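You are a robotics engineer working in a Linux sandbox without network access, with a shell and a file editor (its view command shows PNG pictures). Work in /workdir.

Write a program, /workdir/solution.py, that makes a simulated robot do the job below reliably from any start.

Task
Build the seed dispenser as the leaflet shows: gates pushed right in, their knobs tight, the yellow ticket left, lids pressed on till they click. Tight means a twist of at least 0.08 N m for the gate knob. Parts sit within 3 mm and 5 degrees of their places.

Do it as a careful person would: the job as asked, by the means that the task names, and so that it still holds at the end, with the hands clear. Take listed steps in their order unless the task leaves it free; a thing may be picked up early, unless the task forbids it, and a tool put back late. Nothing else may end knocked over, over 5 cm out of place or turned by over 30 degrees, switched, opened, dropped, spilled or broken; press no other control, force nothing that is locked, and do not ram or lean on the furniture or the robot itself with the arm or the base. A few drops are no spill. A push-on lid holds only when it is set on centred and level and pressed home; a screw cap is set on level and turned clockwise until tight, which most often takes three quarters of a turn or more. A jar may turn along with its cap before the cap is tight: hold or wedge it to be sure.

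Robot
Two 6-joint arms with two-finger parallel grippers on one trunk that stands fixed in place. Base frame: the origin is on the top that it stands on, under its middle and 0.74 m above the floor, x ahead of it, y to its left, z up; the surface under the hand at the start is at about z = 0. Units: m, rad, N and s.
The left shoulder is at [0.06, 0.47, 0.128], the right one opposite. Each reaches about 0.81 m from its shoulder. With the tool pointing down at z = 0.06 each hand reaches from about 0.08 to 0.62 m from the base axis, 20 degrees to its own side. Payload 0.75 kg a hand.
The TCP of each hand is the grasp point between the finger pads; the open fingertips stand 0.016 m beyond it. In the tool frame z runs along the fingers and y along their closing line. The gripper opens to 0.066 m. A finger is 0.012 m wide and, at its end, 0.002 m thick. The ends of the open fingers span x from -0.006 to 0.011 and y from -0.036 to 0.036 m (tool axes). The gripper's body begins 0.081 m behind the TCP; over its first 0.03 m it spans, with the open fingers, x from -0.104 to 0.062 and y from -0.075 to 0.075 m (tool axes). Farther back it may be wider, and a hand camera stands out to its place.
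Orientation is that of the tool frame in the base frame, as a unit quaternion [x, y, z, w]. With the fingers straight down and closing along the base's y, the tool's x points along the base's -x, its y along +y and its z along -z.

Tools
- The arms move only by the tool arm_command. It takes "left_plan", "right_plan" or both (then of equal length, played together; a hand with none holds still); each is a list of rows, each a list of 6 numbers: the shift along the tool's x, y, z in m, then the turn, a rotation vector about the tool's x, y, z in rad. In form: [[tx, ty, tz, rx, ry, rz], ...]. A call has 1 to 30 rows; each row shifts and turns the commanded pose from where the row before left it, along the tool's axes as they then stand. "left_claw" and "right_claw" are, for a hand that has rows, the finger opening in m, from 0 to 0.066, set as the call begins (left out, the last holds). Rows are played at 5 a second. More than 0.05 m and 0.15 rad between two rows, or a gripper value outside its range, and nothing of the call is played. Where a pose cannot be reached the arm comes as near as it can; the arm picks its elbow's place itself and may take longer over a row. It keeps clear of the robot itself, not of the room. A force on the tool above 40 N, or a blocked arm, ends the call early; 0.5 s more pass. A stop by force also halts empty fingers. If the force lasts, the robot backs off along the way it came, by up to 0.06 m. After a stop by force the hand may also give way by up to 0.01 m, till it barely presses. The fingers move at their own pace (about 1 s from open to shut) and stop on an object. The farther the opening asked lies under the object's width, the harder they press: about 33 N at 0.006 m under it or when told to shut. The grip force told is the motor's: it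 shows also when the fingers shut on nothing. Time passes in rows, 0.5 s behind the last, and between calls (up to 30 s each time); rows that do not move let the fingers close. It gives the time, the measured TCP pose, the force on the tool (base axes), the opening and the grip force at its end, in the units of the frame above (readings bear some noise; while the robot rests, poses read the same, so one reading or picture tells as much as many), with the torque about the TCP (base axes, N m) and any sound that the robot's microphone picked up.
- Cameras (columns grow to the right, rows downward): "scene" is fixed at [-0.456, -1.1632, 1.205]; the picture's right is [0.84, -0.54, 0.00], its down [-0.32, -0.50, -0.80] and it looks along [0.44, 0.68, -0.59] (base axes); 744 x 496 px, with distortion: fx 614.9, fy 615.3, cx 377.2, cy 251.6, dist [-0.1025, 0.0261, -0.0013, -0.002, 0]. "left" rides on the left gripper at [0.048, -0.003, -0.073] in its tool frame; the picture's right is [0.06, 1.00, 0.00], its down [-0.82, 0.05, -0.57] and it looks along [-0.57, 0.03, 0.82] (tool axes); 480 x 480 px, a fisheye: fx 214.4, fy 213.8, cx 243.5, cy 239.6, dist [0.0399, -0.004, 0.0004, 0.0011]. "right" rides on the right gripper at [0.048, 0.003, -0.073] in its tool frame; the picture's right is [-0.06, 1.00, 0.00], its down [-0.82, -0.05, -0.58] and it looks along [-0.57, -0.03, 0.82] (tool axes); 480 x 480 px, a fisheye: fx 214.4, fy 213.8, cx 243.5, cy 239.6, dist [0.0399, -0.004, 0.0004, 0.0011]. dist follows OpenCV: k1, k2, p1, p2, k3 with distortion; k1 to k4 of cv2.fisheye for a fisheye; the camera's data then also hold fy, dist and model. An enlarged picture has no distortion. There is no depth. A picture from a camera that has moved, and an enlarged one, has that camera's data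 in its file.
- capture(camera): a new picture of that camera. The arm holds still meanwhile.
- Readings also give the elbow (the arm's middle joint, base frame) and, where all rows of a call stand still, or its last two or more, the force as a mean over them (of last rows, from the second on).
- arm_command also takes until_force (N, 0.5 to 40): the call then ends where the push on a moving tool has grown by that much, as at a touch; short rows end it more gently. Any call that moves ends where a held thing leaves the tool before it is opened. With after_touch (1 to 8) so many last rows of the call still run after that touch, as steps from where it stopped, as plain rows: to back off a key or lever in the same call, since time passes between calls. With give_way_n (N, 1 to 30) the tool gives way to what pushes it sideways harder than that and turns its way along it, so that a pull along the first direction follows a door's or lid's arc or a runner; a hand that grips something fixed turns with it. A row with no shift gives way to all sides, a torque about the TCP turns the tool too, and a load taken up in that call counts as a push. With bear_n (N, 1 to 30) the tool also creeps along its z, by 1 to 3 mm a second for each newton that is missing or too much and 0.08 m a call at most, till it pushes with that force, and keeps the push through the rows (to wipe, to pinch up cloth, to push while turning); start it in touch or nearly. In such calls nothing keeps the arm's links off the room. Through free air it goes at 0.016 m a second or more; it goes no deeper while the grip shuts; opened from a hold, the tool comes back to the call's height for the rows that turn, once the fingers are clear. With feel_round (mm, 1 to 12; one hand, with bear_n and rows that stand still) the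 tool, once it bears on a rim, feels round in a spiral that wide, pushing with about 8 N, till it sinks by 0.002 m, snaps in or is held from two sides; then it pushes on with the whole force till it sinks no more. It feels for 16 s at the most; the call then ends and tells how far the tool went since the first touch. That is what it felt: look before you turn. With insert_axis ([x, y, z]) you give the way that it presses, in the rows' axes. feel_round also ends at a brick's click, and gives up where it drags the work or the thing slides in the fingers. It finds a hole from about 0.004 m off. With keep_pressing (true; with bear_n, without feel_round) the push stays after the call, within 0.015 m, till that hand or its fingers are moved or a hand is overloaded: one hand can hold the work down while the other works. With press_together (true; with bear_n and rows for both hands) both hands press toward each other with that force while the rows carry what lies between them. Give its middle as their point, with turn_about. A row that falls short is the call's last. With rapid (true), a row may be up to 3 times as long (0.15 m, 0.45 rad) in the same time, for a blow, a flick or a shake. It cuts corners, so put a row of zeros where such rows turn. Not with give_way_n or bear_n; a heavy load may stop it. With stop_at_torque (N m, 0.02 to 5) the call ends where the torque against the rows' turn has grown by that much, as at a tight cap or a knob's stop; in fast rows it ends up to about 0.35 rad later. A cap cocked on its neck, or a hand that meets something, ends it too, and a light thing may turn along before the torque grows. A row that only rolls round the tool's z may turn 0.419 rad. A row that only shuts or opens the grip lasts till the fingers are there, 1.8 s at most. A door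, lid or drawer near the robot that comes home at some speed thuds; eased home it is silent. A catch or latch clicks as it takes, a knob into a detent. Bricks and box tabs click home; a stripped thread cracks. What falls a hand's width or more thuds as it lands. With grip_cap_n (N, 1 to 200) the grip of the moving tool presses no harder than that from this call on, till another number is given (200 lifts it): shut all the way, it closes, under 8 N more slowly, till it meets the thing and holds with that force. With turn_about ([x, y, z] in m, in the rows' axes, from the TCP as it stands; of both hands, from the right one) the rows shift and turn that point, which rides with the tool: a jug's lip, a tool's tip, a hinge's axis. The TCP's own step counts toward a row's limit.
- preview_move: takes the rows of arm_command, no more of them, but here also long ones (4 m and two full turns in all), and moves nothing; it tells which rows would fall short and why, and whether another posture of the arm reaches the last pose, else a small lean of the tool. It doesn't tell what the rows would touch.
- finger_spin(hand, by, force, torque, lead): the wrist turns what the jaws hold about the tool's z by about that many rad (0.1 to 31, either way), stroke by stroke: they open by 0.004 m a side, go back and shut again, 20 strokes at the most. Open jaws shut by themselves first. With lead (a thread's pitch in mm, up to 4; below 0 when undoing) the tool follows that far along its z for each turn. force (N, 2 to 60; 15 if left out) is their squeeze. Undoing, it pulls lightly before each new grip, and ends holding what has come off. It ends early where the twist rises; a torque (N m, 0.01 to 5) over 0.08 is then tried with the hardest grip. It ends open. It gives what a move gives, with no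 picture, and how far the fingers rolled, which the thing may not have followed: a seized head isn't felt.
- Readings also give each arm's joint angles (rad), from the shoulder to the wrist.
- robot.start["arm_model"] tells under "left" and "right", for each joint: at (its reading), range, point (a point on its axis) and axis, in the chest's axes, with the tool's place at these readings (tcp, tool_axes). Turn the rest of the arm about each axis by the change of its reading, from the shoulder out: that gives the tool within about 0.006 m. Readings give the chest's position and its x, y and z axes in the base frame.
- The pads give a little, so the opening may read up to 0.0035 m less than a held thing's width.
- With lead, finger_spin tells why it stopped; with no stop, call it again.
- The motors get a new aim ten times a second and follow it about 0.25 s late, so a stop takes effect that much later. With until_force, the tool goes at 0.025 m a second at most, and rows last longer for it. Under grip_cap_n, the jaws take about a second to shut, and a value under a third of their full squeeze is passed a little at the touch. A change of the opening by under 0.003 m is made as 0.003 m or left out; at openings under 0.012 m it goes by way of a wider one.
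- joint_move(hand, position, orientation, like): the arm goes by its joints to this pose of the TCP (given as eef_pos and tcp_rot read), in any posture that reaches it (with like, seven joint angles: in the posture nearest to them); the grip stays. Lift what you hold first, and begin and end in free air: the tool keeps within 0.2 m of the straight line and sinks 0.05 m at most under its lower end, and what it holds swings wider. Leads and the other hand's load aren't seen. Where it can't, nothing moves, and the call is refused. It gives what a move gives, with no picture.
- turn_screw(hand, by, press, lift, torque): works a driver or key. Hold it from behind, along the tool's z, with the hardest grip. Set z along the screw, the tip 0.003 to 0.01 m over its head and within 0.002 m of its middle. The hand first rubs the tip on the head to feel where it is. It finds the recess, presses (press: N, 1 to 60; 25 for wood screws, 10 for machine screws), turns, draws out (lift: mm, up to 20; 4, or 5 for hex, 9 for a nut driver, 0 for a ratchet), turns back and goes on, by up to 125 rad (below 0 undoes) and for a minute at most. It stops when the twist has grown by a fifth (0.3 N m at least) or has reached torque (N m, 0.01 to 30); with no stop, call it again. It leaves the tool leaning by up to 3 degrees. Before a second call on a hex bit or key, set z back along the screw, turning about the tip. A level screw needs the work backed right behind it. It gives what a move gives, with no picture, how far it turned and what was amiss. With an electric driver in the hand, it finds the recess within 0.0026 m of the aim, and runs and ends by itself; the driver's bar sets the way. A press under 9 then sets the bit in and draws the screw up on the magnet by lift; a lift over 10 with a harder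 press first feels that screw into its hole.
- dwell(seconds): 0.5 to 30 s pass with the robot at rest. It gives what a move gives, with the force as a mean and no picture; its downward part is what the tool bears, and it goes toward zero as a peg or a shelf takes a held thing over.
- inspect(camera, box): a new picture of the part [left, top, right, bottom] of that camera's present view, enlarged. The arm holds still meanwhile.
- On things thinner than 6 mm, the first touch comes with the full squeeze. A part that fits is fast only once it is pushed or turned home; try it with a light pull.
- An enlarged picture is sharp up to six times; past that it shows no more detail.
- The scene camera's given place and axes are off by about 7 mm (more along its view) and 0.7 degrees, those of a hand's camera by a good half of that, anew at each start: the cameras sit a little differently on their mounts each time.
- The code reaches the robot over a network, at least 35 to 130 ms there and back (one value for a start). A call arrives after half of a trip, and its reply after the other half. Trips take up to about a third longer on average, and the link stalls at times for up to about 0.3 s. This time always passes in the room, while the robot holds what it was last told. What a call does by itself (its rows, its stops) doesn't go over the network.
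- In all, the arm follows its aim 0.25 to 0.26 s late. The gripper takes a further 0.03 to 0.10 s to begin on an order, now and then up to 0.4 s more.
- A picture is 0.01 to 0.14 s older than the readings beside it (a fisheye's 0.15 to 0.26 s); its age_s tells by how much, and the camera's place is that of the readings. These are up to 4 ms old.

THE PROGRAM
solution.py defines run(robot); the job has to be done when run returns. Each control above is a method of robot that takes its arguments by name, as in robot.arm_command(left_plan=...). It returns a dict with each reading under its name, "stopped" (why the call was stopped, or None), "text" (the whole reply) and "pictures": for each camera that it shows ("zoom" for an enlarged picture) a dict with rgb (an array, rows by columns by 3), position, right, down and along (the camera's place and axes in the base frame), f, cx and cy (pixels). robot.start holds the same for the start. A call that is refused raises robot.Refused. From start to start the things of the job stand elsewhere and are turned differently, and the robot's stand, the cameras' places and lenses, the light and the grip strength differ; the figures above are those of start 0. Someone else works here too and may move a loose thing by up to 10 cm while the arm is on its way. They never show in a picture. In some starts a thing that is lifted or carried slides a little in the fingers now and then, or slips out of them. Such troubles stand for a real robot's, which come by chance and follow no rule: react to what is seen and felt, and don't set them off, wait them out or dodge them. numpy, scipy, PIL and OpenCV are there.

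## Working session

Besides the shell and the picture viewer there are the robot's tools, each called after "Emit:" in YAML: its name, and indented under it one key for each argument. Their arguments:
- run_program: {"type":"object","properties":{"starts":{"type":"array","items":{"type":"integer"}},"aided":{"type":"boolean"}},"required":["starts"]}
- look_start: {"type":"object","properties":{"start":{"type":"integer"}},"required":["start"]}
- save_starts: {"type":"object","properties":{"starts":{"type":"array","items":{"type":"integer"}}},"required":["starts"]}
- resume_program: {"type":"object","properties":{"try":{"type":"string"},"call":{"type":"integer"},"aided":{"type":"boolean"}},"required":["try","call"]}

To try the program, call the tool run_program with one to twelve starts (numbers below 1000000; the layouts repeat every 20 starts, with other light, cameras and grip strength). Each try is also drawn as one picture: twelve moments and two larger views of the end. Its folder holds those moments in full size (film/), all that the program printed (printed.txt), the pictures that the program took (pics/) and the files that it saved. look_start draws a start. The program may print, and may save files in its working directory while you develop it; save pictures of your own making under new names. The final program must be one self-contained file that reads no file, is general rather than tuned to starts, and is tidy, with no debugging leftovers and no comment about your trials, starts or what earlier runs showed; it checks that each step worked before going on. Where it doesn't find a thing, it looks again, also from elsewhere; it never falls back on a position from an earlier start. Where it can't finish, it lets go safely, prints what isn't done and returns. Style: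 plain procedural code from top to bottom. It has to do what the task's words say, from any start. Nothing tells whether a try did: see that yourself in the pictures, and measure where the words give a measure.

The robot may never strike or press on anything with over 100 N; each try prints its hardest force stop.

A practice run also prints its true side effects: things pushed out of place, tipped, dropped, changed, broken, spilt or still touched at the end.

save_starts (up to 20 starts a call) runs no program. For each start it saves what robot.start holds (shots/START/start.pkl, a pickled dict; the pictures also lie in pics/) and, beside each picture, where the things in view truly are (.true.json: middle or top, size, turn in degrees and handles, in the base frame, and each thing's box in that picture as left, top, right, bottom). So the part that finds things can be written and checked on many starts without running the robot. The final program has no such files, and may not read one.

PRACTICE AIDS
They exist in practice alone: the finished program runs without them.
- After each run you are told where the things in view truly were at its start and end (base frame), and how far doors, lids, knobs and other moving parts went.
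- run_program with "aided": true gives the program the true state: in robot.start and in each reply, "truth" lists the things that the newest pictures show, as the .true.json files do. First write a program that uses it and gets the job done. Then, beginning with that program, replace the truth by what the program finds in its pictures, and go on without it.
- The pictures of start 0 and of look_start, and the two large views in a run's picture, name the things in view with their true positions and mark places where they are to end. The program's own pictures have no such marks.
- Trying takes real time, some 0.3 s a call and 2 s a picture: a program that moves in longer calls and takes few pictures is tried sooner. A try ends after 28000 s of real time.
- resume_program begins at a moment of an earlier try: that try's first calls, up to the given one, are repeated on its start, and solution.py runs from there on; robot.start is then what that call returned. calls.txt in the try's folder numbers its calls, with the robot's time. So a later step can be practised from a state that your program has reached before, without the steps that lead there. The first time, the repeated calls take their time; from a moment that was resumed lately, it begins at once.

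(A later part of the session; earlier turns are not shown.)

```bash
cd /workdir; cat src/c_kin.py src/e_belief.py src/f_move.py
```

```text
# ---------------------------------------------------------------- the arms' kinematics

HANDS = ("left", "right")
SHOULDER = {"left": np.array([0.06, 0.47, 0.128]), "right": np.array([0.06, -0.47, 0.128])}
MIRROR = {"left": np.array([-1, 1, 1, -1, 1, -1]), "right": np.ones(6)}
UPPER_ARM, FOREARM, WRIST = np.array([0.05955, 0, 0.3]), 0.3, 0.1997
LINKS = np.array([[0, 0, 0], [0, 0, 0], UPPER_ARM, [0, 0, FOREARM], [0, 0, 0], [0, 0, 0]])
AXES = np.eye(3)[[2, 1, 1, 2, 1, 2]]
LOWEST = np.array([-2.95, -1.75, 0.45, -2.95, -1.75, -2.95])
HIGHEST = np.array([2.95, 1.17, 2.9, 2.95, 2.14, 2.95])


def arm_frames(hand, q):
    """The tool's pose at the joint angles q, and the place and axis of each joint."""
    R, at = np.eye(3), SHOULDER[hand]
    places, axes = [], []
    for link, axis, sign, angle in zip(LINKS, AXES, MIRROR[hand], q):
        at = at + R @ link
        places.append(at)
        axes.append(R @ axis * sign)
        R = R @ turn(axis * sign * angle)
    T = np.eye(4)
    T[:3, :3], T[:3, 3] = R, at + WRIST * R[:, 2]
    return T, np.array(places), np.array(axes)


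def tool_at(hand, q):
    return arm_frames(hand, q)[0]


def jacobian(hand, q):
    """How the tool moves (base axes) with each joint."""
    T, places, axes = arm_frames(hand, q)
    return np.vstack([np.cross(axes, T[:3, 3] - places).T, axes.T])


def joints_for(hand, T):
    """The joint angles that put the tool at T with the wrist bent down, or None if there are none."""
    x, y, z = T[:3, 3] - WRIST * T[:3, 2] - SHOULDER[hand]
    upper, lean = np.linalg.norm(UPPER_ARM), np.arctan2(UPPER_ARM[0], UPPER_ARM[2])
    cosine = (x * x + y * y + z * z - upper ** 2 - FOREARM ** 2) / (2 * upper * FOREARM)
    if abs(cosine) > 1:
        return None
    bend, waist = np.arccos(cosine), np.arctan2(y, x)
    shoulder = np.arctan2(np.hypot(x, y), z) - np.arctan2(FOREARM * np.sin(bend), upper + FOREARM * cosine) - lean
    M = (turn([0, 0, waist]) @ turn([0, shoulder + bend + lean, 0])).T @ T[:3, :3]
    q = MIRROR[hand] * [waist, shoulder, bend + lean, np.arctan2(M[1, 2], M[0, 2]), np.arccos(M[2, 2].clip(-1, 1)),
                        np.arctan2(M[2, 1], -M[2, 0])]
    return q if (q > LOWEST).all() and (q < HIGHEST).all() and q[4] > 0.25 else None


def read_joints(reply, hand):
    """The joint angles of a reply, refined by its finer reading of the tool's place."""
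    q = np.array(reply[hand + "_joint angles"])[[0, 1, 3, 4, 5, 6]]
    J = jacobian(hand, q)[:3]
    miss = reply[hand + "_eef_pos"] - tool_at(hand, q)[:3, 3]
    return q + J.T @ np.linalg.solve(J @ J.T + 0.01 * np.eye(3), miss)


def camera_pose(picture):
    u, _, v = np.linalg.svd(np.c_[picture["right"], picture["down"], picture["along"]])
    C = np.eye(4)
    C[:3, :3], C[:3, 3] = u @ v, picture["position"]
    return C


def pointing(x, y, z, yaw=0.0, tilt=0.0):
    """A tool pose with the fingers down, closing along y and the camera in front, turned by yaw and
    then tilted about the closing line so that the fingers point away from the camera's side."""
    return pose(x, y, z, yaw, 180 - tilt)


def weight_on_joints(hand, q):
    """Roughly the torque that the arm's own weight puts on each joint."""
    T, places, axes = arm_frames(hand, q)
    torque = np.zeros(6)
    for weight, at, joints in ((8, places[1:3].mean(0), 2), (7, places[2:4].mean(0), 3), (9, places[3] + 0.07 * T[:3, 2], 6)):
        arm = at - places[:joints]
        torque[:joints] += weight * (arm[:, 0] * axes[:joints, 1] - arm[:, 1] * axes[:joints, 0])
    return torque


# ---------------------------------------------------------------- what is known about where things are
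#
# One Kalman filter holds the arms' errors, the cameras' places and every part's pose in the frame of what
# carries it (the table, a hand or another part). Each entry has six uncertain numbers.

state = SimpleNamespace()
DRIFT = spread(0.8, 0.25)


class Trouble(Exception):
    """A step did not go as it should. After the message come the names of things that have gone astray."""


def believe(name, parent, value, cov):
    """Starts a new estimate, independent of all others."""
    if name not in state.slot:
        state.slot[name] = slice(len(state.cov), len(state.cov) + 6)
        state.cov = np.pad(state.cov, (0, 6))
    slot = state.slot[name]
    state.cov[slot, :] = state.cov[:, slot] = 0
    state.cov[slot, slot] = cov
    state.value[name], state.parent[name] = value, parent


def loosen(name, cov):
    state.cov[state.slot[name], state.slot[name]] += cov


def start_beliefs(robot):
    state.robot, state.reply = robot, robot.start
    state.slot, state.value, state.parent, state.cov = {}, {}, {}, np.zeros((0, 0))
    state.q, state.aim, state.looked_from, state.way, state.droop, state.grip = {}, {}, {}, {}, {}, {}
    state.unsure, state.astray, state.doubts, state.clicked = set(HANDS), set(), [], False
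    state.parked = {hand: False for hand in HANDS}
    state.things, state.mounted, state.furniture = [], {("foot", 0): "foot"}, [(POLE, np.eye(4))]
    state.lens = {hand: {key: robot.start["pictures"][hand][key] for key in ("f", "fy", "cx", "cy", "dist")} for hand in HANDS}
    for hand in HANDS:
        state.q[hand] = state.aim[hand] = state.looked_from[hand] = read_joints(robot.start, hand)
        mount = inv(tool_at(hand, state.q[hand])) @ camera_pose(robot.start["pictures"][hand])
        believe(hand + " offsets", None, np.zeros(6), np.eye(6) * (1.5 * DEG) ** 2)
        believe(hand + " sag", None, np.zeros(6), np.diag(np.array([0.01, 0.25, 0.35, 1, 1, 0.01]) * DEG) ** 2)
        believe(hand + " base", None, pose(*SHOULDER[hand]), spread(2, 0.3))
        believe(hand + " drift", None, np.eye(4), DRIFT)
        believe(hand + " camera", hand, mount, spread(3.5, 0.6))
        believe(hand + " fingers", hand, np.eye(4), spread((2, 0.3, 1), (0.3, 1, 0.3)))
    refresh()


def true_tool(hand, q):
    """Where the tool truly is when the joints read q."""
    T = tool_at(hand, q + state.value[hand + " offsets"] + state.value[hand + " sag"] * weight_on_joints(hand, q))
    T[:3, 3] -= SHOULDER[hand]
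    return state.value[hand + " base"] @ T @ state.value[hand + " drift"]


def where(name):
    """A thing's believed pose in the base frame."""
    if name is None:
        return np.eye(4)
    if name in HANDS:
        return state.tool[name]
    return where(state.parent[name]) @ state.value[name]


def refresh():
    state.tool = {hand: true_tool(hand, state.q[hand]) for hand in HANDS}


def dependence(name):
    """How a thing's pose (as a motion in the base frame) depends on the filter's numbers."""
    if name is None:
        return np.zeros((6, len(state.cov)))
    if name not in HANDS:
        J = dependence(state.parent[name])
        J[:, state.slot[name]] = adjoint(where(name))
        return J
    J = dependence(None)
    _, places, axes = arm_frames(name, state.q[name])
    J[:, state.slot[name + " offsets"]] = np.vstack([np.cross(places, axes).T, axes.T])
    J[:, state.slot[name + " sag"]] = J[:, state.slot[name + " offsets"]] * weight_on_joints(name, state.q[name])
    J[:, state.slot[name + " base"]] = adjoint(state.value[name + " base"])
    J[:, state.slot[name + " drift"]] = adjoint(where(name))
    return J


def relative(name, other):
    """How a thing's pose against another's depends on the filter's numbers, and its covariance (own axes)."""
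    H = adjoint(inv(where(name))) @ (dependence(name) - dependence(other))
    return H, H @ state.cov @ H.T


def let_drift():
    """What is left of an arm's error after calibration changes as the arm moves."""
    for hand in HANDS:
        moved = np.linalg.norm((state.q[hand] - state.looked_from[hand]) * [1, 1, 1, 0.6, 0.6, 0.4])
        if moved < 1e-3:
            continue
        kept = 0.99 * np.exp(-0.5 * (moved / 0.35) ** 2)
        name = hand + " drift"
        state.value[name] = twist(kept * untwist(state.value[name]))
        state.cov[state.slot[name], :] *= kept
        state.cov[:, state.slot[name]] *= kept
        loosen(name, (1 - kept ** 2) * DRIFT)
        state.looked_from[hand] = state.q[hand]
    refresh()


def absorb(H, information, pull):
    """Takes in a measurement of H times the filter's numbers, given as its information matrix and vector."""
    PH = state.cov @ H.T
    gain = PH @ np.linalg.inv(np.eye(6) + information @ H @ PH)
    change = gain @ pull
    state.cov -= gain @ information @ PH.T
    state.cov = (state.cov + state.cov.T) / 2
    for name, slot in state.slot.items():
        value = state.value[name]
        state.value[name] = value + change[slot] if value.ndim == 1 else value @ twist(change[slot])
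    refresh()


def carried_by(name, carrier):
    while name is not None and name != carrier:
        name = state.parent.get(name)
    return name == carrier


def held_in(hand):
    return [name for name in state.things if state.parent[name] == hand]


def opening_of(hand):
    return state.reply[hand + "_opening"]


def hand_bodies(T, opening):
    return [(FINGERS[s], T @ pose(0, s * opening / 2)) for s in SIDES] + [(PALM, T)]


def link_bodies(hand, q):
    _, places, axes = arm_frames(hand, q)
    bodies = []
    for start, end in ((places[1], places[2]), (places[2], places[3])):
        along = (end - start) / np.linalg.norm(end - start)
        T = pose(*start)
        T[:3, :3] = np.c_[np.cross(axes[1], along), axes[1], along]
        bodies.append((ARM_LINK, T))
    return bodies


def arm_bodies(hand):
    return hand_bodies(where(hand), opening_of(hand)) + link_bodies(hand, state.q[hand])


def thing_bodies(but=()):
    return [(MODELS[kind_of(name)], where(name)) for name in state.things if name not in but]


def other_hand(hand):
    return HANDS[1 - HANDS.index(hand)]


# ---------------------------------------------------------------- moving

# How far a joint's command goes before the joint turns back; the shoulder's grows with its load (per N m).
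FRICTION = np.array([0.08, 0, 0.15, 0.15, 0.15, 0.15]) * DEG
SHOULDER_FRICTION = 0.13 * DEG
PARKED = {"left": pointing(0.27, 0.42, 0.26), "right": pointing(0.25, -0.36, 0.26)}


def note(reply):
    state.reply = reply
    state.clicked = state.clicked or any(sound in reply["text"] for sound in ("click", "snap"))
    for hand in HANDS:
        state.q[hand] = read_joints(reply, hand)
    refresh()
    return reply


def joints_to(hand, T):
    """The joint readings at which the tool is truly at T, or None if it is out of reach."""
    wanted = T
    for attempt in range(3):
        q = joints_for(hand, wanted)
        if q is None:
            return None
        wanted = wanted @ inv(true_tool(hand, q)) @ T
    return joints_for(hand, wanted)


def reach_for(hand, T):
    q = joints_to(hand, T)
    if q is None:
        raise Trouble("the %s arm can't reach where it has to" % hand)
    return q


def span(hand, a, b):
    """How far the tool's far ends move between two sets of joint angles."""
    d = untwist(inv(tool_at(hand, a)) @ tool_at(hand, b))
    return max(np.linalg.norm(d[:3]), 0.25 * np.linalg.norm(d[3:]), 0.25 * np.abs(b - a).max())


def subdivide(hand, path, step):
    points = [path[0]]
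    for end in path[1:]:
        start = points[-1]
        middle = (start + end) / 2
        count = int(np.ceil((span(hand, start, middle) + span(hand, middle, end)) / step - 1e-6))
        points += [start + (end - start) * (k + 1) / count for k in range(count)]
    return points


def lose_aim(hand):
    """After a stop, or a move that the robot made by itself, its command is known only roughly."""
    state.aim[hand] = state.q[hand]
    state.unsure.add(hand)


def regain_aim(hand):
    if hand in state.unsure:
        state.unsure.remove(hand)
        T, state.aim[hand] = tool_at(hand, state.q[hand]), state.q[hand]
        note(state.robot.joint_move(hand=hand, position=T[:3, 3].tolist(),
                                    orientation=Rotation.from_matrix(T[:3, :3]).as_quat().tolist()))


def send(hand, path, step=0.025, rest=0, claw=None):
    """Commands the arm along joint angles, at most step a row, and then rests for some rows."""
    poses = [tool_at(hand, q) for q in subdivide(hand, [state.aim[hand]] + list(path), step)]
    rows = [untwist(inv(a) @ b).tolist() for a, b in zip(poses, poses[1:])] + [[0.0] * 6] * max(rest, 2 - len(poses))
    for first in range(0, len(rows), 30):
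        order = {hand + "_plan": rows[first:first + 30]}
        if claw is not None:
            order[hand + "_claw"] = float(np.clip(claw, 0, 0.066))
        if note(state.robot.arm_command(**order))["stopped"]:
            lose_aim(hand)
            raise Trouble("the %s arm was stopped: %s" % (hand, state.reply["stopped"]))
    state.aim[hand] = path[-1]


def set_claw(hand, opening):
    send(hand, [state.aim[hand]], rest=2, claw=opening)
    for attempt in range(4):
        before = opening_of(hand)
        send(hand, [state.aim[hand]])
        if abs(opening_of(hand) - before) < 0.0004:
            break


def slack(hand, change):
    """What a change of the joints needs on top to get over their friction."""
    way = np.sign(change) * (np.abs(change) > np.array([0.02, 0.1, 0.02, 0.02, 0.02, 0.02]) * DEG)
    extra = np.where(way != state.way[hand], way * FRICTION, 0)
    state.way[hand] = np.where(way != 0, way, state.way[hand])
    lead = (state.aim[hand] - state.q[hand])[1]
    if way[1] > 0:
        extra[1] = max(0, 0.05 * DEG - lead)
    if way[1] < 0:
        extra[1] = min(0, -SHOULDER_FRICTION * weight_on_joints(hand, state.q[hand])[1] - lead)
    return extra


def nudge(hand, T, point=(0, 0, 0)):
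    """Moves the command by as much as a point of the tool is off its place at the true pose T."""
    here = where(hand)
    skewed = untwist(inv(here) @ T)[3:]
    U = here @ twist(np.r_[0, 0, 0, 0.7 * skewed * max(0, 1 - 0.25 * DEG / (np.linalg.norm(skewed) + 1e-9))])
    U[:3, 3] += carry(T, point) - carry(U, point)
    change = reach_for(hand, U) - reach_for(hand, here)
    send(hand, [state.aim[hand] + change + slack(hand, change)], 0.01)


def steer(hand, T, point=(0, 0, 0), within=1.0, tries=5):
    """Brings a point of the tool to within so many mm of its place at the pose T."""
    for attempt in range(tries):
        if np.abs(carry(T, point) - carry(where(hand), point)).max() < within * MM:
            break
        nudge(hand, T, point)


def glide(hand, T, step=0.012, rest=0):
    """A straight move to the true pose T."""
    start = where(hand)
    change = untwist(inv(start) @ T)
    count = max(1, int(np.ceil(max(np.linalg.norm(change[:3]), 0.25 * np.linalg.norm(change[3:])) / step)))
    path = [reach_for(hand, start @ twist(change * k / count)) for k in range(count + 1)]
    offset = state.aim[hand] - path[0] + slack(hand, path[-1] - path[0])
    send(hand, [q + offset for q in path[1:]], 0.03, rest)


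def raised(T, height):
    return pose(0, 0, height) @ T


def backed(T, distance):
    return T @ pose(0, 0, -distance)


# ---------------------------------------------------------------- keeping clear

def obstacles_for(hand, but=(), other_arm=True, extra=()):
    """All that a hand must not meet, with the bounds that make a quick first test."""
    bodies = thing_bodies(list(but) + held_in(hand)) + state.furniture + state.unknown + list(extra)
    if other_arm:
        bodies += arm_bodies(other_hand(hand))
    return {"bodies": [(model, inv(T)) for model, T in bodies],
            "low": np.array([carry(T, corners_of(model)).min(0) for model, T in bodies]),
            "high": np.array([carry(T, corners_of(model)).max(0) for model, T in bodies])}


def some_points(model):
    return model["points"][::max(1, len(model["points"]) // 200)]


def gap_to(model, points, enough):
    points = points[((points > model["low"] - enough) & (points < model["high"] + enough)).all(1)]
    return (model["planes"][:, :, :3] @ points.T + model["planes"][:, :, 3:]).max(1).min() if len(points) else enough


def clearance(bodies, obstacles, enough=0.02, floor=True):
    """The least gap between some bodies and the obstacles or the table, told up to enough."""
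    least = enough
    for model, T in bodies:
        points = carry(T, some_points(model))
        least = min(least, points[:, 2].min() if floor else least)
        near = (obstacles["low"] < points.max(0) + enough).all(1) & (obstacles["high"] > points.min(0) - enough).all(1)
        for k in np.flatnonzero(near):
            other, back = obstacles["bodies"][k]
            least = min(least, gap_to(other, carry(back, points), enough),
                        gap_to(model, carry(inv(back @ T), some_points(other)), enough))
    return least


def arm_clearance(hand, q, obstacles, opening=None, enough=0.02):
    T = true_tool(hand, q)
    bodies = hand_bodies(T, opening_of(hand) if opening is None else opening) + link_bodies(hand, q)
    return clearance(bodies + [(MODELS[kind_of(name)], T @ state.value[name]) for name in held_in(hand)], obstacles, enough)


def lifted(q, angle):
    """The same posture with the upper arm drawn back, which raises the hand and brings it in."""
    return (q + np.array([0, -1, 0.25, 0, 0.5, 0]) * angle).clip(LOWEST, HIGHEST)


def wander(start, goal, free):
    """A way between two postures, found by growing a random tree from each, or None."""
    dice, trees = np.random.default_rng(0), ([[start]], [[goal]])
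    for count in range(500):
        grown, other = trees[count % 2], trees[1 - count % 2]
        target = lifted(dice.normal((start + goal) / 2, 0.5), 0.3).clip(LOWEST + [0, 0, 0.2, 0, 2.2, 0], HIGHEST)
        way = min(grown, key=lambda w: np.linalg.norm(w[-1] - target))
        q = way[-1] + (target - way[-1]) * min(1, dice.uniform(0.1, 0.5) / np.linalg.norm(target - way[-1]))
        if free(way[-1], q):
            grown.append(way + [q])
            back = min(other, key=lambda w: np.linalg.norm(w[-1] - q))
            if free(q, back[-1]):
                whole = grown[-1] + back[::-1]
                return (whole[::-1] if count % 2 else whole)[1:]
    return None


def find_path(hand, goal):
    """Joint angles by which the arm gets to the goal in free air, or None."""
    start, obstacles = state.q[hand], obstacles_for(hand)
    ends = [(true_tool(hand, q)[:3, 3], arm_clearance(hand, q, obstacles)) for q in (start, goal)]

    def free(a, b):
        for q in subdivide(hand, [a, b], 0.015)[1:]:
            at = true_tool(hand, q)[:3, 3]
            needed = min([0.018] + [0.6 * gap + 0.1 * np.linalg.norm(at - end) - 0.001 for end, gap in ends])
            if arm_clearance(hand, q, obstacles) < needed:
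                return False
        return True

    def ways_out(q):
        ways = []
        for back, up in ((0, 0), (0.06, 0), (0.13, 0), (0, 0.07), (0, 0.14)):
            first = joints_for(hand, raised(backed(tool_at(hand, q), back), up)) if back or up else q
            if first is not None and free(q, first):
                for angle in (0, 0.1, 0.2, 0.35, 0.5, 0.7, 0.9):
                    if not free(first, lifted(first, angle)):
                        break
                    ways.append((3 * (back + up) + angle, [first, lifted(first, angle)]))
        return ways

    if free(start, goal):
        return [goal]
    pairs = [(a + b, out, home) for (a, out), (b, home) in product(ways_out(start), ways_out(goal))]
    for _, out, home in sorted(pairs, key=lambda pair: pair[0])[:150]:
        if free(out[-1], home[-1]):
            return out + home[::-1] + [goal]
    return wander(start, goal, free)


def travel(hand, T, claw=None, rest=2):
    """Takes the tool through free air to the true pose T."""
    regain_aim(hand)
    goal = reach_for(hand, T)
    path = find_path(hand, goal)
    if path is None and not state.parked[other_hand(hand)]:
        park(other_hand(hand))
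        path = find_path(hand, goal)
    if path is None:
        raise Trouble("the %s arm has no free way" % hand)
    state.parked[hand] = False
    path = subdivide(hand, [state.aim[hand]] + path, 0.028)[1:]
    last = path[-2] if len(path) > 1 else state.aim[hand]
    send(hand, path[:-1] + [last + (goal - last) * share for share in (0.6, 0.9, 1)], 0.034, rest, claw)
    state.way[hand] = np.sign(goal - last)
    state.droop[hand] = (goal - state.q[hand]) * [0, 0, 0, 1, 1, 1]


def park(hand):
    if not state.parked[hand]:
        state.parked[hand] = True
        travel(hand, PARKED[hand], rest=0)
        state.parked[hand] = True
```

```bash
cd /workdir; cat src/g_look.py src/h_find.py
```

```text
# ---------------------------------------------------------------- looking

GOOD_MATCH = 0.35
SLIPPING = spread((4, 0.2, 4), (1, 6, 1))


def convinces(found):
    """Whether enough of a model's edges were found; of a large model a smaller share will do."""
    return found["count"] >= 20 and found["match"] > min(GOOD_MATCH, 0.22 + 3 / np.sqrt(found["count"]))


def fisheye_pixels(hand, rays):
    lens = state.lens[hand]
    K = np.array([[lens["f"], 0, lens["cx"]], [0, lens["fy"], lens["cy"]], [0, 0, 1]])
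    return cv2.fisheye.distortPoints(np.array([rays], float), K, np.array(lens["dist"], float))[0]


def photograph(hand, points, margin=0.06):
    """An enlarged picture that shows these points."""
    let_drift()
    X = carry(inv(where(hand + " camera")), points)
    rays = (X[:, :2] / X[:, 2:].clip(0.02)).clip(-1.9, 1.9)
    middle = (rays.min(0) + rays.max(0)) / 2
    half = np.maximum((rays.max(0) - rays.min(0)) / 2 + margin, 0.12)
    a, b, c, d = fisheye_pixels(hand, middle + half * [(-1, -1), (1, -1), (-1, 1), (1, 1)])
    window = np.clip([max(a[0], c[0]), max(a[1], b[1]), min(b[0], d[0]), min(c[1], d[1])], [0, 0, 20, 20], [460, 460, 480, 480])
    window[2:] = np.maximum(window[2:], window[:2] + 20)
    view = prepare(state.robot.inspect(camera=hand, box=[int(round(v)) for v in window])["pictures"]["zoom"])
    view["hand"] = hand
    return view


def outline_of(names):
    return np.vstack([carry(where(name), corners_of(MODELS[kind_of(name)])) for name in names])


def in_the_way(eye, model, T, bodies):
    """Those of the bodies that may hide some of a model from the eye."""
    target = carry(T, middle_of(model)) - eye
    distance = np.linalg.norm(target)
    kept = []
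    for other, U in bodies:
        centre = carry(U, middle_of(other)) - eye
        along = np.clip(centre @ target / distance ** 2, 0, 1)
        if np.linalg.norm(centre - along * target) < radius_of(other) + along * radius_of(model):
            kept.append((other, U))
    return kept


def blockers_for(view, model, T, but):
    hand = view["hand"]
    bodies = thing_bodies(but) + arm_bodies(hand)[:2] + arm_bodies(other_hand(hand))
    return in_the_way(where(hand + " camera")[:3, 3], model, T, bodies)


def body_of(names):
    """One model of several things, in the frame of the first."""
    if len(names) == 1:
        return MODELS[kind_of(names[0])]
    back = inv(where(names[0]))
    return merge([(MODELS[kind_of(name)], back @ where(name)) for name in names])


def placed(view):
    return dict(view, eye=where(view["hand"] + " camera"))


def fit_in(view, model, T, cov, blockers, start=None):
    """A fit to one picture, with what the picture alone tells. With a start, it looks no farther than that."""
    if start is None:
        found = fit([placed(view)], model, T, cov, blockers)
    else:
        found = polish([placed(view)], model, start, T, np.linalg.cholesky(cov), blockers)
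    information = np.linalg.inv(found["cov"]) - np.linalg.inv(cov)
    return dict(found, information=information, slope=np.linalg.solve(cov, untwist(inv(T) @ found["pose"])))


def accept(view, name, found, floor, centre):
    """Updates the beliefs by a fit, which is trusted to no better than the covariance floor about a point of the model."""
    change = untwist(inv(where(name)) @ found["pose"])
    about = adjoint(pose(*centre))
    soften = np.linalg.inv(np.eye(6) + found["information"] @ (about @ floor @ about.T + np.diag(0.05 * change) ** 2))
    absorb(relative(name, view["hand"] + " camera")[0], soften @ found["information"],
           soften @ (found["information"] @ change + found["slope"]))


def overlaps(model, T, but):
    """Whether a model at T would stand where a known thing stands."""
    standing = [name for name in state.things if name not in but and state.parent[name] is None]
    points = carry(T, (middle_of(model) + some_points(model) * 3) / 4)
    for other, U in state.furniture + [(MODELS[kind_of(name)], where(name)) for name in standing]:
        local = carry(inv(U), points)
        if ((local > other["low"] - [0, 0, 0.1]) & (local < other["high"] + [0, 0, 0.1])).all(1).mean() > 0.1:
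            return True
    return False


def without_known(view, but):
    """The same picture, in which the edges of the known things no longer count."""
    mask = np.ones(view["tone"].shape[:2], np.float32)
    for name in state.things:
        if name not in but:
            model, T = MODELS[kind_of(name)], where(name)
            for u, v in gather([placed(view)], model, T, blockers_for(view, model, T, list(but) + [name]))[0]["uv"]:
                cv2.circle(mask, (round(u), round(v)), 3, 0.2, -1)
    return dict(view, unexplained=mask)


def guesses(view, model, around, reach, turns, cov, but):
    """Fits of a model that lies level somewhere around a pose, the best first."""
    eye = where(view["hand"] + " camera")
    fits = []
    likely = sweep(dict(view, eye=eye), model, around, reach, turns, step=min(0.004, max(0.002, radius_of(model) / 14)))
    for T in islice((T for T in likely if not overlaps(model, T, but)), 6):
        blockers = blockers_for(view, model, T, but)
        fits.append(fit_in(view, model, T, cov, blockers))
        fits[-1]["share"] = fits[-1]["count"] / max(1, (~hidden(model["points"], carry(inv(T), eye[:3, 3]), model["opaque"])).sum())
    return sorted(fits, key=lambda f: -f["match"] * min(1, f["share"] / 0.6))


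def sense(view, names, floor=spread(0.2, 0.2)):
    """Fits things, taken as one body, near where they are believed to be. Tells whether they are there."""
    model, T = body_of(names), where(names[0])
    cov = 1.5 * relative(names[0], view["hand"] + " camera")[1] + spread(0.3, 0.2)
    doubt = np.sqrt(cov[0, 0] + cov[1, 1])
    if doubt > 0.012 and state.parent[names[0]] is None:
        narrowed = np.linalg.inv(np.linalg.inv(cov) + np.linalg.inv(spread((4, 4, 1000), (90, 90, 3))))
        found = (guesses(view, model, T, min(0.08, 2.5 * doubt), 8, narrowed, names) + [{"count": 0}])[0]
    else:
        found = fit_in(view, model, T, cov, blockers_for(view, model, T, names))
    if convinces(found):
        accept(view, names[0], found, floor, middle_of(model))
    return convinces(found)


def about_pinch(name, cov):
    """A covariance about the pinch point, in the tool's axes, told in the axes of the held part."""
    A = adjoint(inv(PINCH @ state.value[name]))
    return A @ cov @ A.T


def leeway_of(name):
    """How far a part may have shifted unnoticed: a covariance, and poses into which it may have swung."""
    if state.parent[name] not in HANDS:
        return spread((0.1, 0.1, 4), 0.1) if kind_of(name) == "pane" else spread(3.5, 3), []
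    pinch = where(state.parent[name]) @ inv(PINCH)
    return about_pinch(name, SLIPPING), [pinch @ pose(pitch=angle) @ inv(pinch) @ where(name) for angle in (-45, -30, -15, 15, 30, 45)]


def sense_together(views, name):
    """Fits a part to the pictures of both hands at once, which leaves less room for a false fit. If it suits
    them clearly better somewhere within its leeway, it has shifted. Tells whether it was seen."""
    def doubt(view):
        return 1.5 * relative(name, view["hand"] + " camera")[1] + spread(0.3, 0.2)

    def best_near(T, cov):
        T = fit([placed(view) for view in views], model, T, cov, blockers)["pose"]
        fits = [fit_in(view, model, T, spread(0.6, 0.4), blockers, T) for view in views]
        return {"pose": T, "match": sum(f["match"] * f["count"] for f in fits) / max(20, sum(f["count"] for f in fits))}

    model, cov, seen = MODELS[kind_of(name)], min(map(doubt, views), key=np.trace), False
    blockers = [body for view in views for body in blockers_for(view, model, where(name), [name])]
    leeway, swings = leeway_of(name)
    best, shifted = best_near(where(name), cov), best_near(where(name), cov + leeway)
    if max(best["match"], shifted["match"]) < GOOD_MATCH + 0.05:
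        shifted = max([shifted] + [best_near(T, cov + leeway) for T in swings], key=lambda found: found["match"])
    if shifted["match"] > max(GOOD_MATCH, 1.1 * best["match"] + 0.02):
        believe(name, state.parent[name], inv(where(state.parent[name])) @ shifted["pose"], cov + leeway / 9)
        best = shifted
    for view in views if best["match"] > 0.8 * GOOD_MATCH else ():
        found = fit_in(view, model, where(name), doubt(view), blockers, best["pose"])
        if convinces(found):
            accept(view, name, found, spread(0.2, 0.25), middle_of(model))
            seen = True
    return seen


def calibrate_fingers(hand):
    """Finds where the camera truly sits on the hand, by the fingers that it sees."""
    for opening in (0.066, 0.03):
        set_claw(hand, opening)
        model, name = finger_creases(opening_of(hand)), hand + " fingers"
        view = photograph(hand, carry(where(name), model["points"]))
        for attempt in range(2):
            cov = relative(name, hand + " camera")[1] + spread(0.3, 0.2)
            found = fit_in(view, model, where(name), cov, ())
            if found["match"] > GOOD_MATCH:
                accept(view, name, found, spread(0.15, 0.15), (0, 0, 0))
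    set_claw(hand, 0.066)


def viewpoints(hand, target, distance, tilt):
    """Reachable tool poses from which the hand's camera looks at a point past the fingers, the handiest first."""
    obstacles, found = obstacles_for(hand), []
    ahead = np.degrees(np.arctan2(*(target - SHOULDER[hand])[1::-1]))
    for lean in (0, 15, 30, 45, 60, 75):
        for aside in (0, -25, 25, -50, 50, -75, 75):
            T = pointing(*target, ahead + aside, lean) @ pose(-0.045, 0, 0.073 - distance)
            q = joints_to(hand, T)
            if q is not None and q[2] > 0.6 and arm_clearance(hand, q, obstacles, enough=0.03) > 0.025:
                found.append((abs(lean - tilt) + 0.3 * abs(aside), T))
    return [T for _, T in sorted(found, key=lambda f: f[0])]


# ---------------------------------------------------------------- finding the parts

# Where the search for each kind begins, counted from the foot (x, y, yaw), and how far it is likely turned from that.
SEARCH = {"pan": (-0.02, 0.2, 95, 45), "bracket": (-0.22, 0.16, 0, 45), "grid": (0.18, 0.15, 0, 45),
          "block": (0.06, 0.32, 0, 45), "gate": (-0.18, 0, 0, 45), "spout": (-0.05, -0.22, 0, 40),
          "hopper": (0.06, -0.22, 0, 35), "rack": (0.02, -0.36, 0, 40), "lid": (-0.2, -0.15, 0, 45),
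          "knob": (-0.2, -0.25, 0, 15)}
# The share of its edges that a part has to show to count as found. Plain shapes fit false places more easily.
LIKENESS = {"foot": 0.44, "block": 0.5, "panel": 0.5, "pan": 0.55, "grid": 0.38, "bracket": 0.41, "spout": 0.44, "gate": 0.5,
            "knob": 0.46, "hopper": 0.38, "rack": 0.35, "pane": 0.5, "ticket": 0.55, "lid": 0.52}
ON_TABLE = spread((30, 30, 0.2), (0.1, 0.1, 15))


def level(T, z=0.0):
    return pose(T[0, 3], T[1, 3], z, yaw_of(T))


def with_contents(name):
    return [other for other in state.things if other == name] + \
           [other for other in state.things if other != name and carried_by(other, name)]


def anchor(view, but=(), most=3):
    """Corrects the arm's errors by the known things that fill most of a picture."""
    back, shown = inv(where(view["hand"] + " camera")), []
    for name in state.things:
        if state.parent[name] is None and name not in but:
            model = MODELS[kind_of(name)]
            X = carry(back @ where(name), model["points"])
            uv = project(view, X)
            inside = (X[:, 2] > 0.02) & (uv > 0).all(1) & (uv < 480).all(1)
            if inside.mean() > 0.6:
                shown.append((inside.mean() * radius_of(model), name))
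    for _, name in sorted(shown, reverse=True)[:most]:
        sense(view, with_contents(name), spread(0.4, 0.3))


def nearer_hand(point):
    return "left" if point[1] > 0.02 else "right"


def look_over(centre, reach, height, attempt=0, hand=None):
    """A picture of a square of the table."""
    hand = hand or nearer_hand(centre)
    target = np.array([centre[0], centre[1], 0.3 * height])
    poses = viewpoints(hand, target, min(0.36, 2.2 * reach + 0.7 * height), 10 + 25 * (attempt % 2))
    if not poses:
        park(other_hand(hand))
        poses = viewpoints(hand, target, 0.3, 30)
    if not poses:
        return None
    travel(hand, poses[min(2 * attempt, len(poses) - 1)], claw=None if held_in(hand) else 0.066)
    return photograph(hand, np.array(slab(centre[0], centre[1], 2 * reach, 2 * reach, 0, 0.3 * height)), 0.0)


def enter(name, T):
    """Adds a thing that stands on the table, and what it holds, to the known things."""
    believe(name, None, level(T), ON_TABLE)
    if name not in state.things:
        state.things.append(name)
        for inner, U in CONTENTS.get(name, ()):
            believe(inner, name, U, spread((0.5, 0.5, 0.3), (1.2, 1.2, 0.5)))
            state.things.append(inner)


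def search(names, around, turns, attempt=0):
    """Looks for things of one kind near a pose, and tells which of them it didn't find."""
    kind, names, reach = kind_of(names[0]), list(names), 0.12
    if names[0] in state.things:
        model = body_of(with_contents(names[0]))
    else:
        model = merge([(MODELS[kind], np.eye(4))] + [(MODELS[kind_of(inner)], U) for inner, U in CONTENTS.get(kind, ())])
    view = look_over(around[:3, 3], reach + 0.5 * radius_of(MODELS[kind]), model["high"][2], attempt)
    if view is None:
        return names
    ignored = [other for name in names for other in with_contents(name)]
    anchor(view, ignored)
    believe("probe", None, around, spread(0.01, 0.01))
    doubt = np.sqrt(np.diag(relative("probe", view["hand"] + " camera")[1]))
    cov = spread((3, 3, 0.7 + doubt[2] / MM), (0.3 + doubt[3] / DEG, 0.3 + doubt[4] / DEG, 3))
    for found in guesses(view, model, around, reach, turns, cov, ignored):
        if not names or found["match"] < LIKENESS[kind] - 0.1 or overlaps(model, found["pose"], ignored):
            continue
        close = photograph(view["hand"], carry(found["pose"], corners_of(model)))
        again = fit_in(close, model, found["pose"], cov, blockers_for(close, model, found["pose"], ignored))
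        if again["match"] > LIKENESS[kind] and again["count"] > 40:
            name = names.pop(0)
            enter(name, again["pose"])
            accept(close, name, again, spread(0.4, 0.3), middle_of(model))
            ignored = [other for other in ignored if other not in with_contents(name)]
    return names


def find(names, around, turns):
    """Searches outward from a pose until these things of one kind are found."""
    shifts = [(0, 0)] + sorted(product(np.arange(-4, 5) * 0.13, np.arange(-7, 8) * 0.13), key=np.linalg.norm)
    for attempt, shift in enumerate(shifts):
        T = pose(*shift) @ around
        if names and (0.02 < T[0, 3] < 0.72 and abs(T[1, 3] - 0.08) < 0.55 or not any(shift)):
            names = search(names, T, turns if attempt == 0 else min(90, 2 * turns), attempt if attempt < 2 else 0)
    if names:
        raise Trouble("can't find the " + kind_of(names[0]))


def find_leaflet():
    """The leaflet's stand behind the parts, which the arms have to keep clear of."""
    around = pose(*where("foot")[:2, 3]) @ pose(0.16, -0.2)
    for T in viewpoints("right", carry(around, (0.06, 0, 0.1)), 0.4, 50)[:12:3]:
        travel("right", T)
        view = photograph("right", carry(around, corners_of(LEAFLET_STAND)))
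        for found in guesses(view, LEAFLET_STAND, around, 0.1, 20, spread((4, 4, 3), (0.5, 1, 2)), ())[:1]:
            if convinces(found):
                return state.furniture.append((LEAFLET_STAND, found["pose"]))
    raise Trouble("can't find the leaflet")


def sort_tickets():
    """Tells the tickets apart by their colour: the yellow one goes to the left."""
    def yellowness(name):
        face = np.array([(0, y, z) for y in range(-16, 17, 4) for z in (30, 35, 40)]) * MM
        pixels = project(view, carry(inv(where(view["hand"] + " camera")) @ where(name), face))
        columns, rows = np.rint(pixels).astype(int).clip(0, 479).T
        return np.median(view["tone"][rows, columns] @ [1, 0, -1])

    view = look_over(where("rack")[:3, 3], 0.08, 0.06, 1)
    if view is None or not sense(view, with_contents("rack")):
        raise Trouble("the tickets don't show", "rack")
    state.tickets = dict(zip((-1, 1), sorted(("ticket 1", "ticket 2"), key=yellowness)))


def survey():
    """Calibrates both hands and finds every part."""
    state.unknown = [(build_model([box(100, 750, -380, 380, 0, 125), box(270, 750, 380, 620, 0, 125),
                                   box(600, 900, -400, 200, 0, 260)], spacing=500), np.eye(4))]
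    for hand in HANDS:
        park(hand)
        calibrate_fingers(hand)
    if "foot" not in state.things:
        find(["foot"], pose(0.4, 0.12), 15)
    for kind, (x, y, yaw, turns) in SEARCH.items():
        if kind == "spout" and len(state.furniture) < 2:
            park("left")
            view = look_over(where("foot")[:3, 3] - [0.05, 0, 0], 0.17, 0.03, hand="right")
            if view is not None:
                anchor(view)
            find_leaflet()
        names = [kind + " 1", kind + " 2"] if kind in ("gate", "spout", "hopper", "lid", "knob") else [kind]
        find([name for name in names if name not in state.things], pose(*where("foot")[:2, 3]) @ pose(x, y, 0, yaw), turns)
    state.unknown = []
    sort_tickets()
```

```bash
cd /workdir; cat src/i_plan.py src/j_take.py
```

```text
# ---------------------------------------------------------------- the leaflet, and how to hold each part

# The steps in their order: the kind of part and its side (1 left, -1 right, 0 middle).
LEAFLET = [("panel", -1), ("panel", 1), ("pan", 0), ("grid", 0), ("bracket", 0)] + \
          [(kind, side) for kind in ("spout", "gate", "knob", "hopper", "pane", "ticket", "lid") for side in (-1, 1)]

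# For each kind: what takes it, its place in that (mm), how deep it goes in (mm) and how hard it is pressed home (N).
SEATS = {"panel": ("foot", (0, 84, 12), 24, 9), "pan": ("foot", (0, 0, 12), 5, 2), "grid": ("pan", (0, 0, 4), 14, 2),
         "bracket": ("foot", (0, 0, 99), 25, 10), "spout": ("bracket", (0, 45, -6), 36, 7),
         "gate": ("spout", (-27, 0, 39.8), 60, 4.5), "knob": ("gate", (-36, 0, 17.8), 9.2, 3),
         "hopper": ("spout", (0, 0, 49), 15, 8), "pane": ("hopper", (-22, 0, 43.5), 63.5, 0),
         "ticket": ("hopper", (-42.6, 0, 92), 12, 2), "lid": ("hopper", (0, 0, 108.5), 6.5, 25)}

APPROACHES = {"pan": 135, "grid": 135, "lid": 35}

# The steps by which a tip enters a mouth: how far before it, and how much too high (mm).
# The gate comes in high and is then laid on the shelf in front of its slot.
STRAIGHT_IN = [(6, 0), (4, 0), (2, 0), (0, 0), (-2, 0), (-4, 0)]
ENTRIES = {"gate": [(5, 3), (1, 3), (-3, 3), (-5, 1.5), (-6, 0), (-7, -0.7), (-10, -0.5), (-13, -0.3), (-16, 0)],
           "knob": [(6, 0), (4, 0), (2, 0), (0, 0), (-1.2, 0), (-3.5, 0)]}

# Where the pads may pinch each kind (x, y, z in mm), the hand's yaw there, the width held and the opening before.
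GRIPS = {"panel": [(0, 0, 98, 0, 12, 30)],
         "pan": [(-48.9, 0, 12.5, -90, 2.2, 18), (48.9, 0, 12.5, -90, 2.2, 18)],
         "grid": [(0, 0, 8, 0, 46.4, 58), (-18, 0, 8, 0, 46.4, 58)],
         "bracket": [(0, 0, 23, 0, 52.6, 66)],
         "spout": [(0, 0, 59, 0, 49, 66), (0, 0, 59, -90, 49, 66)],
         "gate": [(-36, 0, 11, 0, 15.7, 30)],
         "knob": [(-4, 0, 11, 0, 25, 42)],
         "hopper": [(0, 0, 103, 0, 58, 66), (36.5, 0, 105, -90, 3, 20), (8, -27.5, 105, 0, 3, 20), (8, 27.5, 105, 0, 3, 20)],
         "pane": [(0, 2, 57, -90, 3, 13)],
         "ticket": [(0, 4, 38, -90, 3, 16)],
         "lid": [(0, 0, 17, 0, 6.9, 24)]}
# The flat parts are passed from hand to hand, and the giver holds them low on one side.
GIVING_GRIPS = {"pane": [(0, -19, 38, 90, 3, 16)], "ticket": [(0, -16, 22, 90, 3, 16)]}
SAME_WHEN_TURNED = {"panel": 180, "pan": 180, "grid": 180, "pane": 180, "lid": 180, "knob": 30}


def seat_for(kind, side):
    holder, (x, y, z), depth, force = SEATS[kind]
    return SimpleNamespace(kind=kind, side=side, holder=state.mounted.get((holder, side)) or state.mounted[holder, 0],
                           pose=pose(x * MM, side * y * MM, z * MM), depth=depth * MM, force=force,
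                           drop=0.0175 if kind == "pane" else 0.0, approach=APPROACHES.get(kind, depth + 20) * MM,
                           steps=np.array(ENTRIES.get(kind, STRAIGHT_IN)) * MM, out=np.array([-1, 0, 0] if kind == "gate" else [0, 0, 1]))


def short_of(seat, distance):
    """A part's pose when it still has that far to go into its seat."""
    return where(seat.holder) @ pose(*seat.out * distance) @ seat.pose


def tool_for(name, seat, distance):
    return short_of(seat, distance) @ inv(state.value[name])


def offset_from(name, seat):
    """How far a part is from its seat: the distance still to go, the shift aside, and the turn."""
    d = untwist(inv(short_of(seat, 0)) @ where(name))
    return d[:3] @ seat.out, d[:3] - (d[:3] @ seat.out) * seat.out, d[3:]


def has_entered(name, seat):
    to_go, aside, _ = offset_from(name, seat)
    return -0.01 < to_go < seat.depth + seat.steps[-2, 0] - 0.0002 and np.linalg.norm(aside) < 0.006


def is_near(name, seat):
    to_go, aside, _ = offset_from(name, seat)
    return -0.01 < to_go < seat.approach - 0.005 and np.linalg.norm(aside) < 0.02


def grips_of(kind, places=GRIPS):
    """The ways to hold a kind of part, each with the tool's pose in the part's frame."""
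    grips = []
    for rank, (x, y, z, yaw, width, opening) in enumerate(places[kind]):
        tilts = (60, 50) if places is GIVING_GRIPS else (0,) if kind == "knob" else (0, 10, 20, 30, 40, 50)
        for flip, tilt in product((0, 180) if len(tilts) > 2 else (0,), tilts):
            height = z + 2.2 * np.sin(2 * tilt * DEG)
            grips.append(SimpleNamespace(tool=pointing(x * MM, y * MM, height * MM, yaw + flip, tilt) @ PINCH, width=width * MM,
                                         opening=opening * MM, cost=rank / 2 + ((tilt - tilts[0]) / 25) ** 2))
    return grips


def turns_of(kind):
    return [pose(yaw=yaw) for yaw in range(0, 360, SAME_WHEN_TURNED.get(kind, 360))]


def strain(hand, poses, opening, obstacles, margin=0.007):
    """How awkward it is for the empty hand to work at some tool poses; infinite where it can't."""
    joints = [joints_to(hand, T) for T in poses]
    if any(q is None for q in joints):
        return np.inf
    worst = 0.0
    for T, q in zip(poses, joints):
        bodies = hand_bodies(T, opening)
        fingers, rest = clearance(bodies[:2], obstacles), clearance(bodies[2:] + link_bodies(hand, q), obstacles)
        if fingers < min(0.001, margin) or rest < margin:
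            return np.inf
        worst = max(worst, 12 * max(0, 1.0 - q[2]) ** 2 + 100 * (0.02 - rest) + 300 * max(0, 0.004 - fingers)
                    + 0.1 * q[5] ** 2 + 6 * max(0, 0.7 - q[4]) ** 2 + 6 * max(0, abs(q[5]) - 2.4) ** 2)
    return worst


def strain_at(hand, T, grip, obstacles):
    """The strain of taking or leaving a part that stands at T."""
    return strain(hand, [T @ grip.tool, backed(T @ grip.tool, 0.025), backed(T @ grip.tool, 0.06),
                         raised(T @ grip.tool, 0.03)], grip.opening, obstacles)


def strain_in(seat, tool, opening, obstacles, margin):
    """The strain of putting a part into its seat with the tool at this pose in the part's frame."""
    poses = [short_of(seat, distance) @ tool for distance in (seat.drop, seat.depth, seat.approach)]
    return strain("left", poses + [backed(poses[0], 0.04)], opening, obstacles, margin)


def mounting_grips(kind, seat, but):
    """The grips with which the left hand can put a part into its seat, each with its cost."""
    obstacles = obstacles_for("left", but, other_arm=False)
    costs = [(grip.cost + strain_in(seat, grip.tool, grip.opening, obstacles, 0.002), grip) for grip in grips_of(kind)]
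    return [(cost, grip) for cost, grip in costs if cost < np.inf]


def can_mount(name, seat):
    """Whether a part can still go into its seat as it now lies in the left hand."""
    return kind_of(name) in GIVING_GRIPS or \
        strain_in(seat, inv(state.value[name]), state.grip["left"].opening, obstacles_for("left", other_arm=False), -0.002) < np.inf


def grip_in_seat(name, seat):
    """The grip with which the left hand can take hold again of a part that it has left at its seat, or None."""
    obstacles = obstacles_for("left", [name], other_arm=False)
    costs = [(cost + strain("left", [backed(where(name) @ grip.tool, d) for d in (0, 0.06)], grip.opening, obstacles, -0.001), grip)
             for cost, grip in mounting_grips(kind_of(name), seat, [name])]
    return min([(np.inf, None)] + costs, key=lambda c: c[0])[1]


def best_take(hand, kind, T, grips, obstacles):
    """The cheapest way to take a part that stands at T: its cost, the grip, and the turn that leaves the part the same."""
    best = (np.inf, None, None)
    for cost, grip in sorted(grips, key=lambda g: g[0]):
        for turned in turns_of(kind) if cost < best[0] else ():
            total = cost + strain_at(hand, T @ turned, grip, obstacles)
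            if total < best[0]:
                best = (total, grip, turned)
    return best


def free_places(name):
    """Poses on the table, between the arms, where a part could stand clear of all else; the handiest first."""
    model, obstacles = MODELS[kind_of(name)], obstacles_for("left", [name], other_arm=False)
    places = [pose(x, y, 0, yaw) for x in np.arange(0.14, 0.5, 0.025) for y in np.arange(-0.15, 0.4, 0.025) for yaw in (0, 30, -30, 60)]
    middle = np.array([0.27, 0.03]) if where(name)[1, 3] < 0.1 else np.array([0.33, 0.35])
    for T in sorted(places, key=lambda T: np.linalg.norm(T[:2, 3] - middle) + abs(yaw_of(T)) / 1500):
        if clearance([(model, T)], obstacles, floor=False) > 0.012:
            yield T


def best_move(name, mounting):
    """The cheapest way for either hand to set a part down where the left hand can take it for mounting."""
    kind, holder, best = kind_of(name), state.parent[name], (np.inf,)
    obstacles = obstacles_for("left", [name], other_arm=False)
    if holder in HANDS:
        takes = [(0, holder, SimpleNamespace(tool=inv(state.value[name]), opening=state.grip[holder].opening), np.eye(4))]
    else:
        takes = [(grip.cost + strain_at(hand, where(name) @ turned, grip, obstacles), hand, grip, turned)
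                 for hand in HANDS for grip in grips_of(kind) for turned in turns_of(kind)]
    takes = sorted((take for take in takes if take[0] < np.inf), key=lambda take: take[0])[:8]
    for count, T in enumerate(free_places(name) if takes else ()):
        if count > 25 and best[0] < 3 + count / 15 or count > 400:
            break
        later = best_take("left", kind, T, mounting, obstacles)[0] - min(cost for cost, _ in mounting) if mounting else 0
        for cost, hand, grip, turned in takes:
            if cost + later < best[0]:
                best = min(best, (cost + later + strain_at(hand, T, grip, obstacles), hand, grip, turned, T), key=lambda b: b[0])
    return best


def best_meeting(name, mounting):
    """Where the right hand should hold out a flat part, and the grip with which the left hand takes it there."""
    best, giving = (np.inf,), state.grip["right"]
    room = obstacles_for("right", other_arm=False)
    for x, y, z, roll in product((0.27, 0.22), (0.0, -0.06), (0.18, 0.24), (0, -15, 15)):
        T = pose(x, y, z, roll=roll)
        tool = T @ inv(state.value[name])
        cost = strain("right", [tool, backed(tool, 0.05)], giving.opening, room)
        if cost < best[0]:
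            obstacles = obstacles_for("left", [name], other_arm=False, extra=hand_bodies(tool, giving.opening))
            for more, grip in mounting:
                total = cost + more + strain("left", [backed(T @ grip.tool, d) for d in (0, 0.06)], grip.opening, obstacles)
                best = min(best, (total, tool, grip), key=lambda b: b[0])
    return best


# ---------------------------------------------------------------- taking and leaving parts

JUST_TAKEN = spread((1.5, 0.3, 1.5), (1, 2, 1))
SLIDING = spread((1, 0.1, 1), (0.3, 1.2, 0.3))
NUDGED = spread((0.7, 0.7, 0.01), (0.01, 0.01, 0.4))


def standing_on(name):
    """The thing on the table that carries a part, or the part itself."""
    return name if state.parent[name] in (None,) + HANDS else standing_on(state.parent[name])


def look_at_loose(hand, name):
    """Learns the exact place of a part that is to be taken."""
    base = standing_on(name)
    if state.parent[base] is None:
        loosen(base, NUDGED)
    view = photograph(hand, outline_of(with_contents(base)), 0.1)
    for thing in dict.fromkeys([base, name]):
        if not sense(view, with_contents(thing)):
            raise Trouble("the %s is not where it was" % kind_of(thing), thing)


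def fills_grip(hand, grip):
    return max(0.001, grip.width - 0.004) < opening_of(hand) < grip.width + 0.003


def check_held(hand, name):
    if not fills_grip(hand, state.grip[hand]) or not sense_together([photograph(hand, outline_of([name]), 0.1)], name):
        raise Trouble("the %s doesn't show in the hand" % kind_of(name))


def close_on(hand, name, grip, turned):
    """Shuts the fingers on a part, which they draw to their middle and turn their way."""
    set_claw(hand, 0.0)
    if not fills_grip(hand, grip):
        raise Trouble("the fingers missed the " + kind_of(name))
    off = untwist(PINCH @ inv(where(hand)) @ where(name) @ turned @ grip.tool @ inv(PINCH)) * [1, 0, 1, 0, 1, 0]
    state.value[name] = inv(PINCH) @ twist(off) @ PINCH @ inv(grip.tool)
    believe(name, hand, state.value[name], about_pinch(name, JUST_TAKEN))
    state.grip[hand] = grip


def grasp(hand, name, grip, turned):
    """Goes to a part, looking again on the way, and shuts the fingers on it."""
    def goal(distance):
        return backed(where(name) @ turned @ grip.tool, distance)

    travel(hand, goal(0.06), claw=grip.opening)
    look_at_loose(hand, name)
    glide(hand, goal(0.03), rest=2)
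    look_at_loose(hand, name)
    nudge(hand, goal(0.024))
    nudge(hand, goal(0.019))
    glide(hand, goal(0.003), 0.006)
    steer(hand, goal(0), within=1.2, tries=3)
    close_on(hand, name, grip, turned)


def take(hand, name, grip, turned):
    """Picks a loose part up and lifts it clear."""
    park(other_hand(hand))
    grasp(hand, name, grip, turned)
    glide(hand, raised(where(hand), 0.04), 0.008, rest=2)
    check_held(hand, name)


def relax(hand):
    """Takes the push off the arm, so that it doesn't spring when the fingers open."""
    send(hand, [state.q[hand] + state.droop[hand]], 0.006)


def withdraw(hand):
    set_claw(hand, state.grip[hand].opening)
    glide(hand, backed(where(hand), 0.045), 0.009, rest=2)


def put_down(hand, name, T):
    """Stands a held part on the table."""
    travel(hand, raised(T, 0.03) @ inv(state.value[name]))
    loosen(name, about_pinch(name, SLIDING))
    check_held(hand, name)
    glide(hand, raised(T, 0.004) @ inv(state.value[name]), 0.006)
    for height in (0.001, -0.0015):
        nudge(hand, raised(T, height) @ inv(state.value[name]))
    relax(hand)
    believe(name, None, level(where(name)), spread((2, 2, 0.2), (0.1, 0.1, 2)))
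    withdraw(hand)
    look_at_loose(hand, name)


def hand_over(name, mounting):
    """The right hand passes a flat part to the left hand."""
    meeting = best_meeting(name, mounting)
    if meeting[0] == np.inf:
        raise Trouble("the hands can't meet")
    travel("right", meeting[1])
    loosen(name, about_pinch(name, SLIDING))
    check_held("right", name)
    grasp("left", name, meeting[2], np.eye(4))
    withdraw("right")
    check_held("left", name)


def set_aside(name, mounting=()):
    move = best_move(name, mounting)
    if move[0] == np.inf:
        raise Trouble("there is no room to set the %s down" % kind_of(name))
    put_down(move[1], name, move[4])


def take_back(name, seat):
    """Takes hold again of a part that doesn't sit right in its seat."""
    grip = grip_in_seat(name, seat)
    if grip is None:
        state.mounted[seat.kind, seat.side] = name
        state.doubts.append(name)
        raise Trouble("the fingers can't get at the " + seat.kind)
    grasp("left", name, grip, np.eye(4))


def draw_out(name, seat):
    """Takes a held part that is at its seat straight back out."""
    if is_near(name, seat):
        way = where(seat.holder)[:3, :3] @ seat.out * (seat.approach - offset_from(name, seat)[0])
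        glide("left", pose(*way) @ where("left"), 0.006, rest=2)


def fetch_flat(name, mounting):
    if not held_in("right"):
        giving = [(grip.cost, grip) for grip in grips_of(kind_of(name), GIVING_GRIPS)]
        _, grip, turned = best_take("right", kind_of(name), where(name), giving, obstacles_for("right", other_arm=False))
        if grip is None:
            raise Trouble("no hand can take the " + kind_of(name), name)
        take("right", name, grip, turned)
    hand_over(held_in("right")[0], mounting)
    return held_in("left")[0]


def fetch(names, seat):
    """Gets one of some like parts into the left hand, held so that it can be mounted. Tells which it is."""
    kind = kind_of(names[0])
    mounting = mounting_grips(kind, seat, names)
    if not mounting:
        raise Trouble("the %s's seat is out of reach" % kind)
    for name in names:
        if state.parent[name] == seat.holder:
            take_back(name, seat)
    for name in held_in("left"):
        if has_entered(name, seat) and (kind == "knob" or state.clicked):
            return name
        draw_out(name, seat)
        if can_mount(name, seat):
            return name
    if kind in GIVING_GRIPS:
        return fetch_flat(names[0], mounting)
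    for name in held_in("left") + held_in("right"):
        set_aside(name, mounting)
    for moves in range(3):
        obstacles = obstacles_for("left", other_arm=False)
        (cost, grip, turned), name = min(((best_take("left", kind, where(n), mounting, obstacles), n) for n in names),
                                         key=lambda take: take[0][0])
        if cost < min(cost for cost, _ in mounting) + 2 + 2 * moves:
            take("left", name, grip, turned)
            return name
        move, other = min(((best_move(n, mounting), n) for n in names), key=lambda move: move[0][0])
        if move[0] < np.inf:
            take(move[1], other, move[2], move[3])
            put_down(move[1], other, move[4])
    raise Trouble("no hand can take the " + kind, *names)
```

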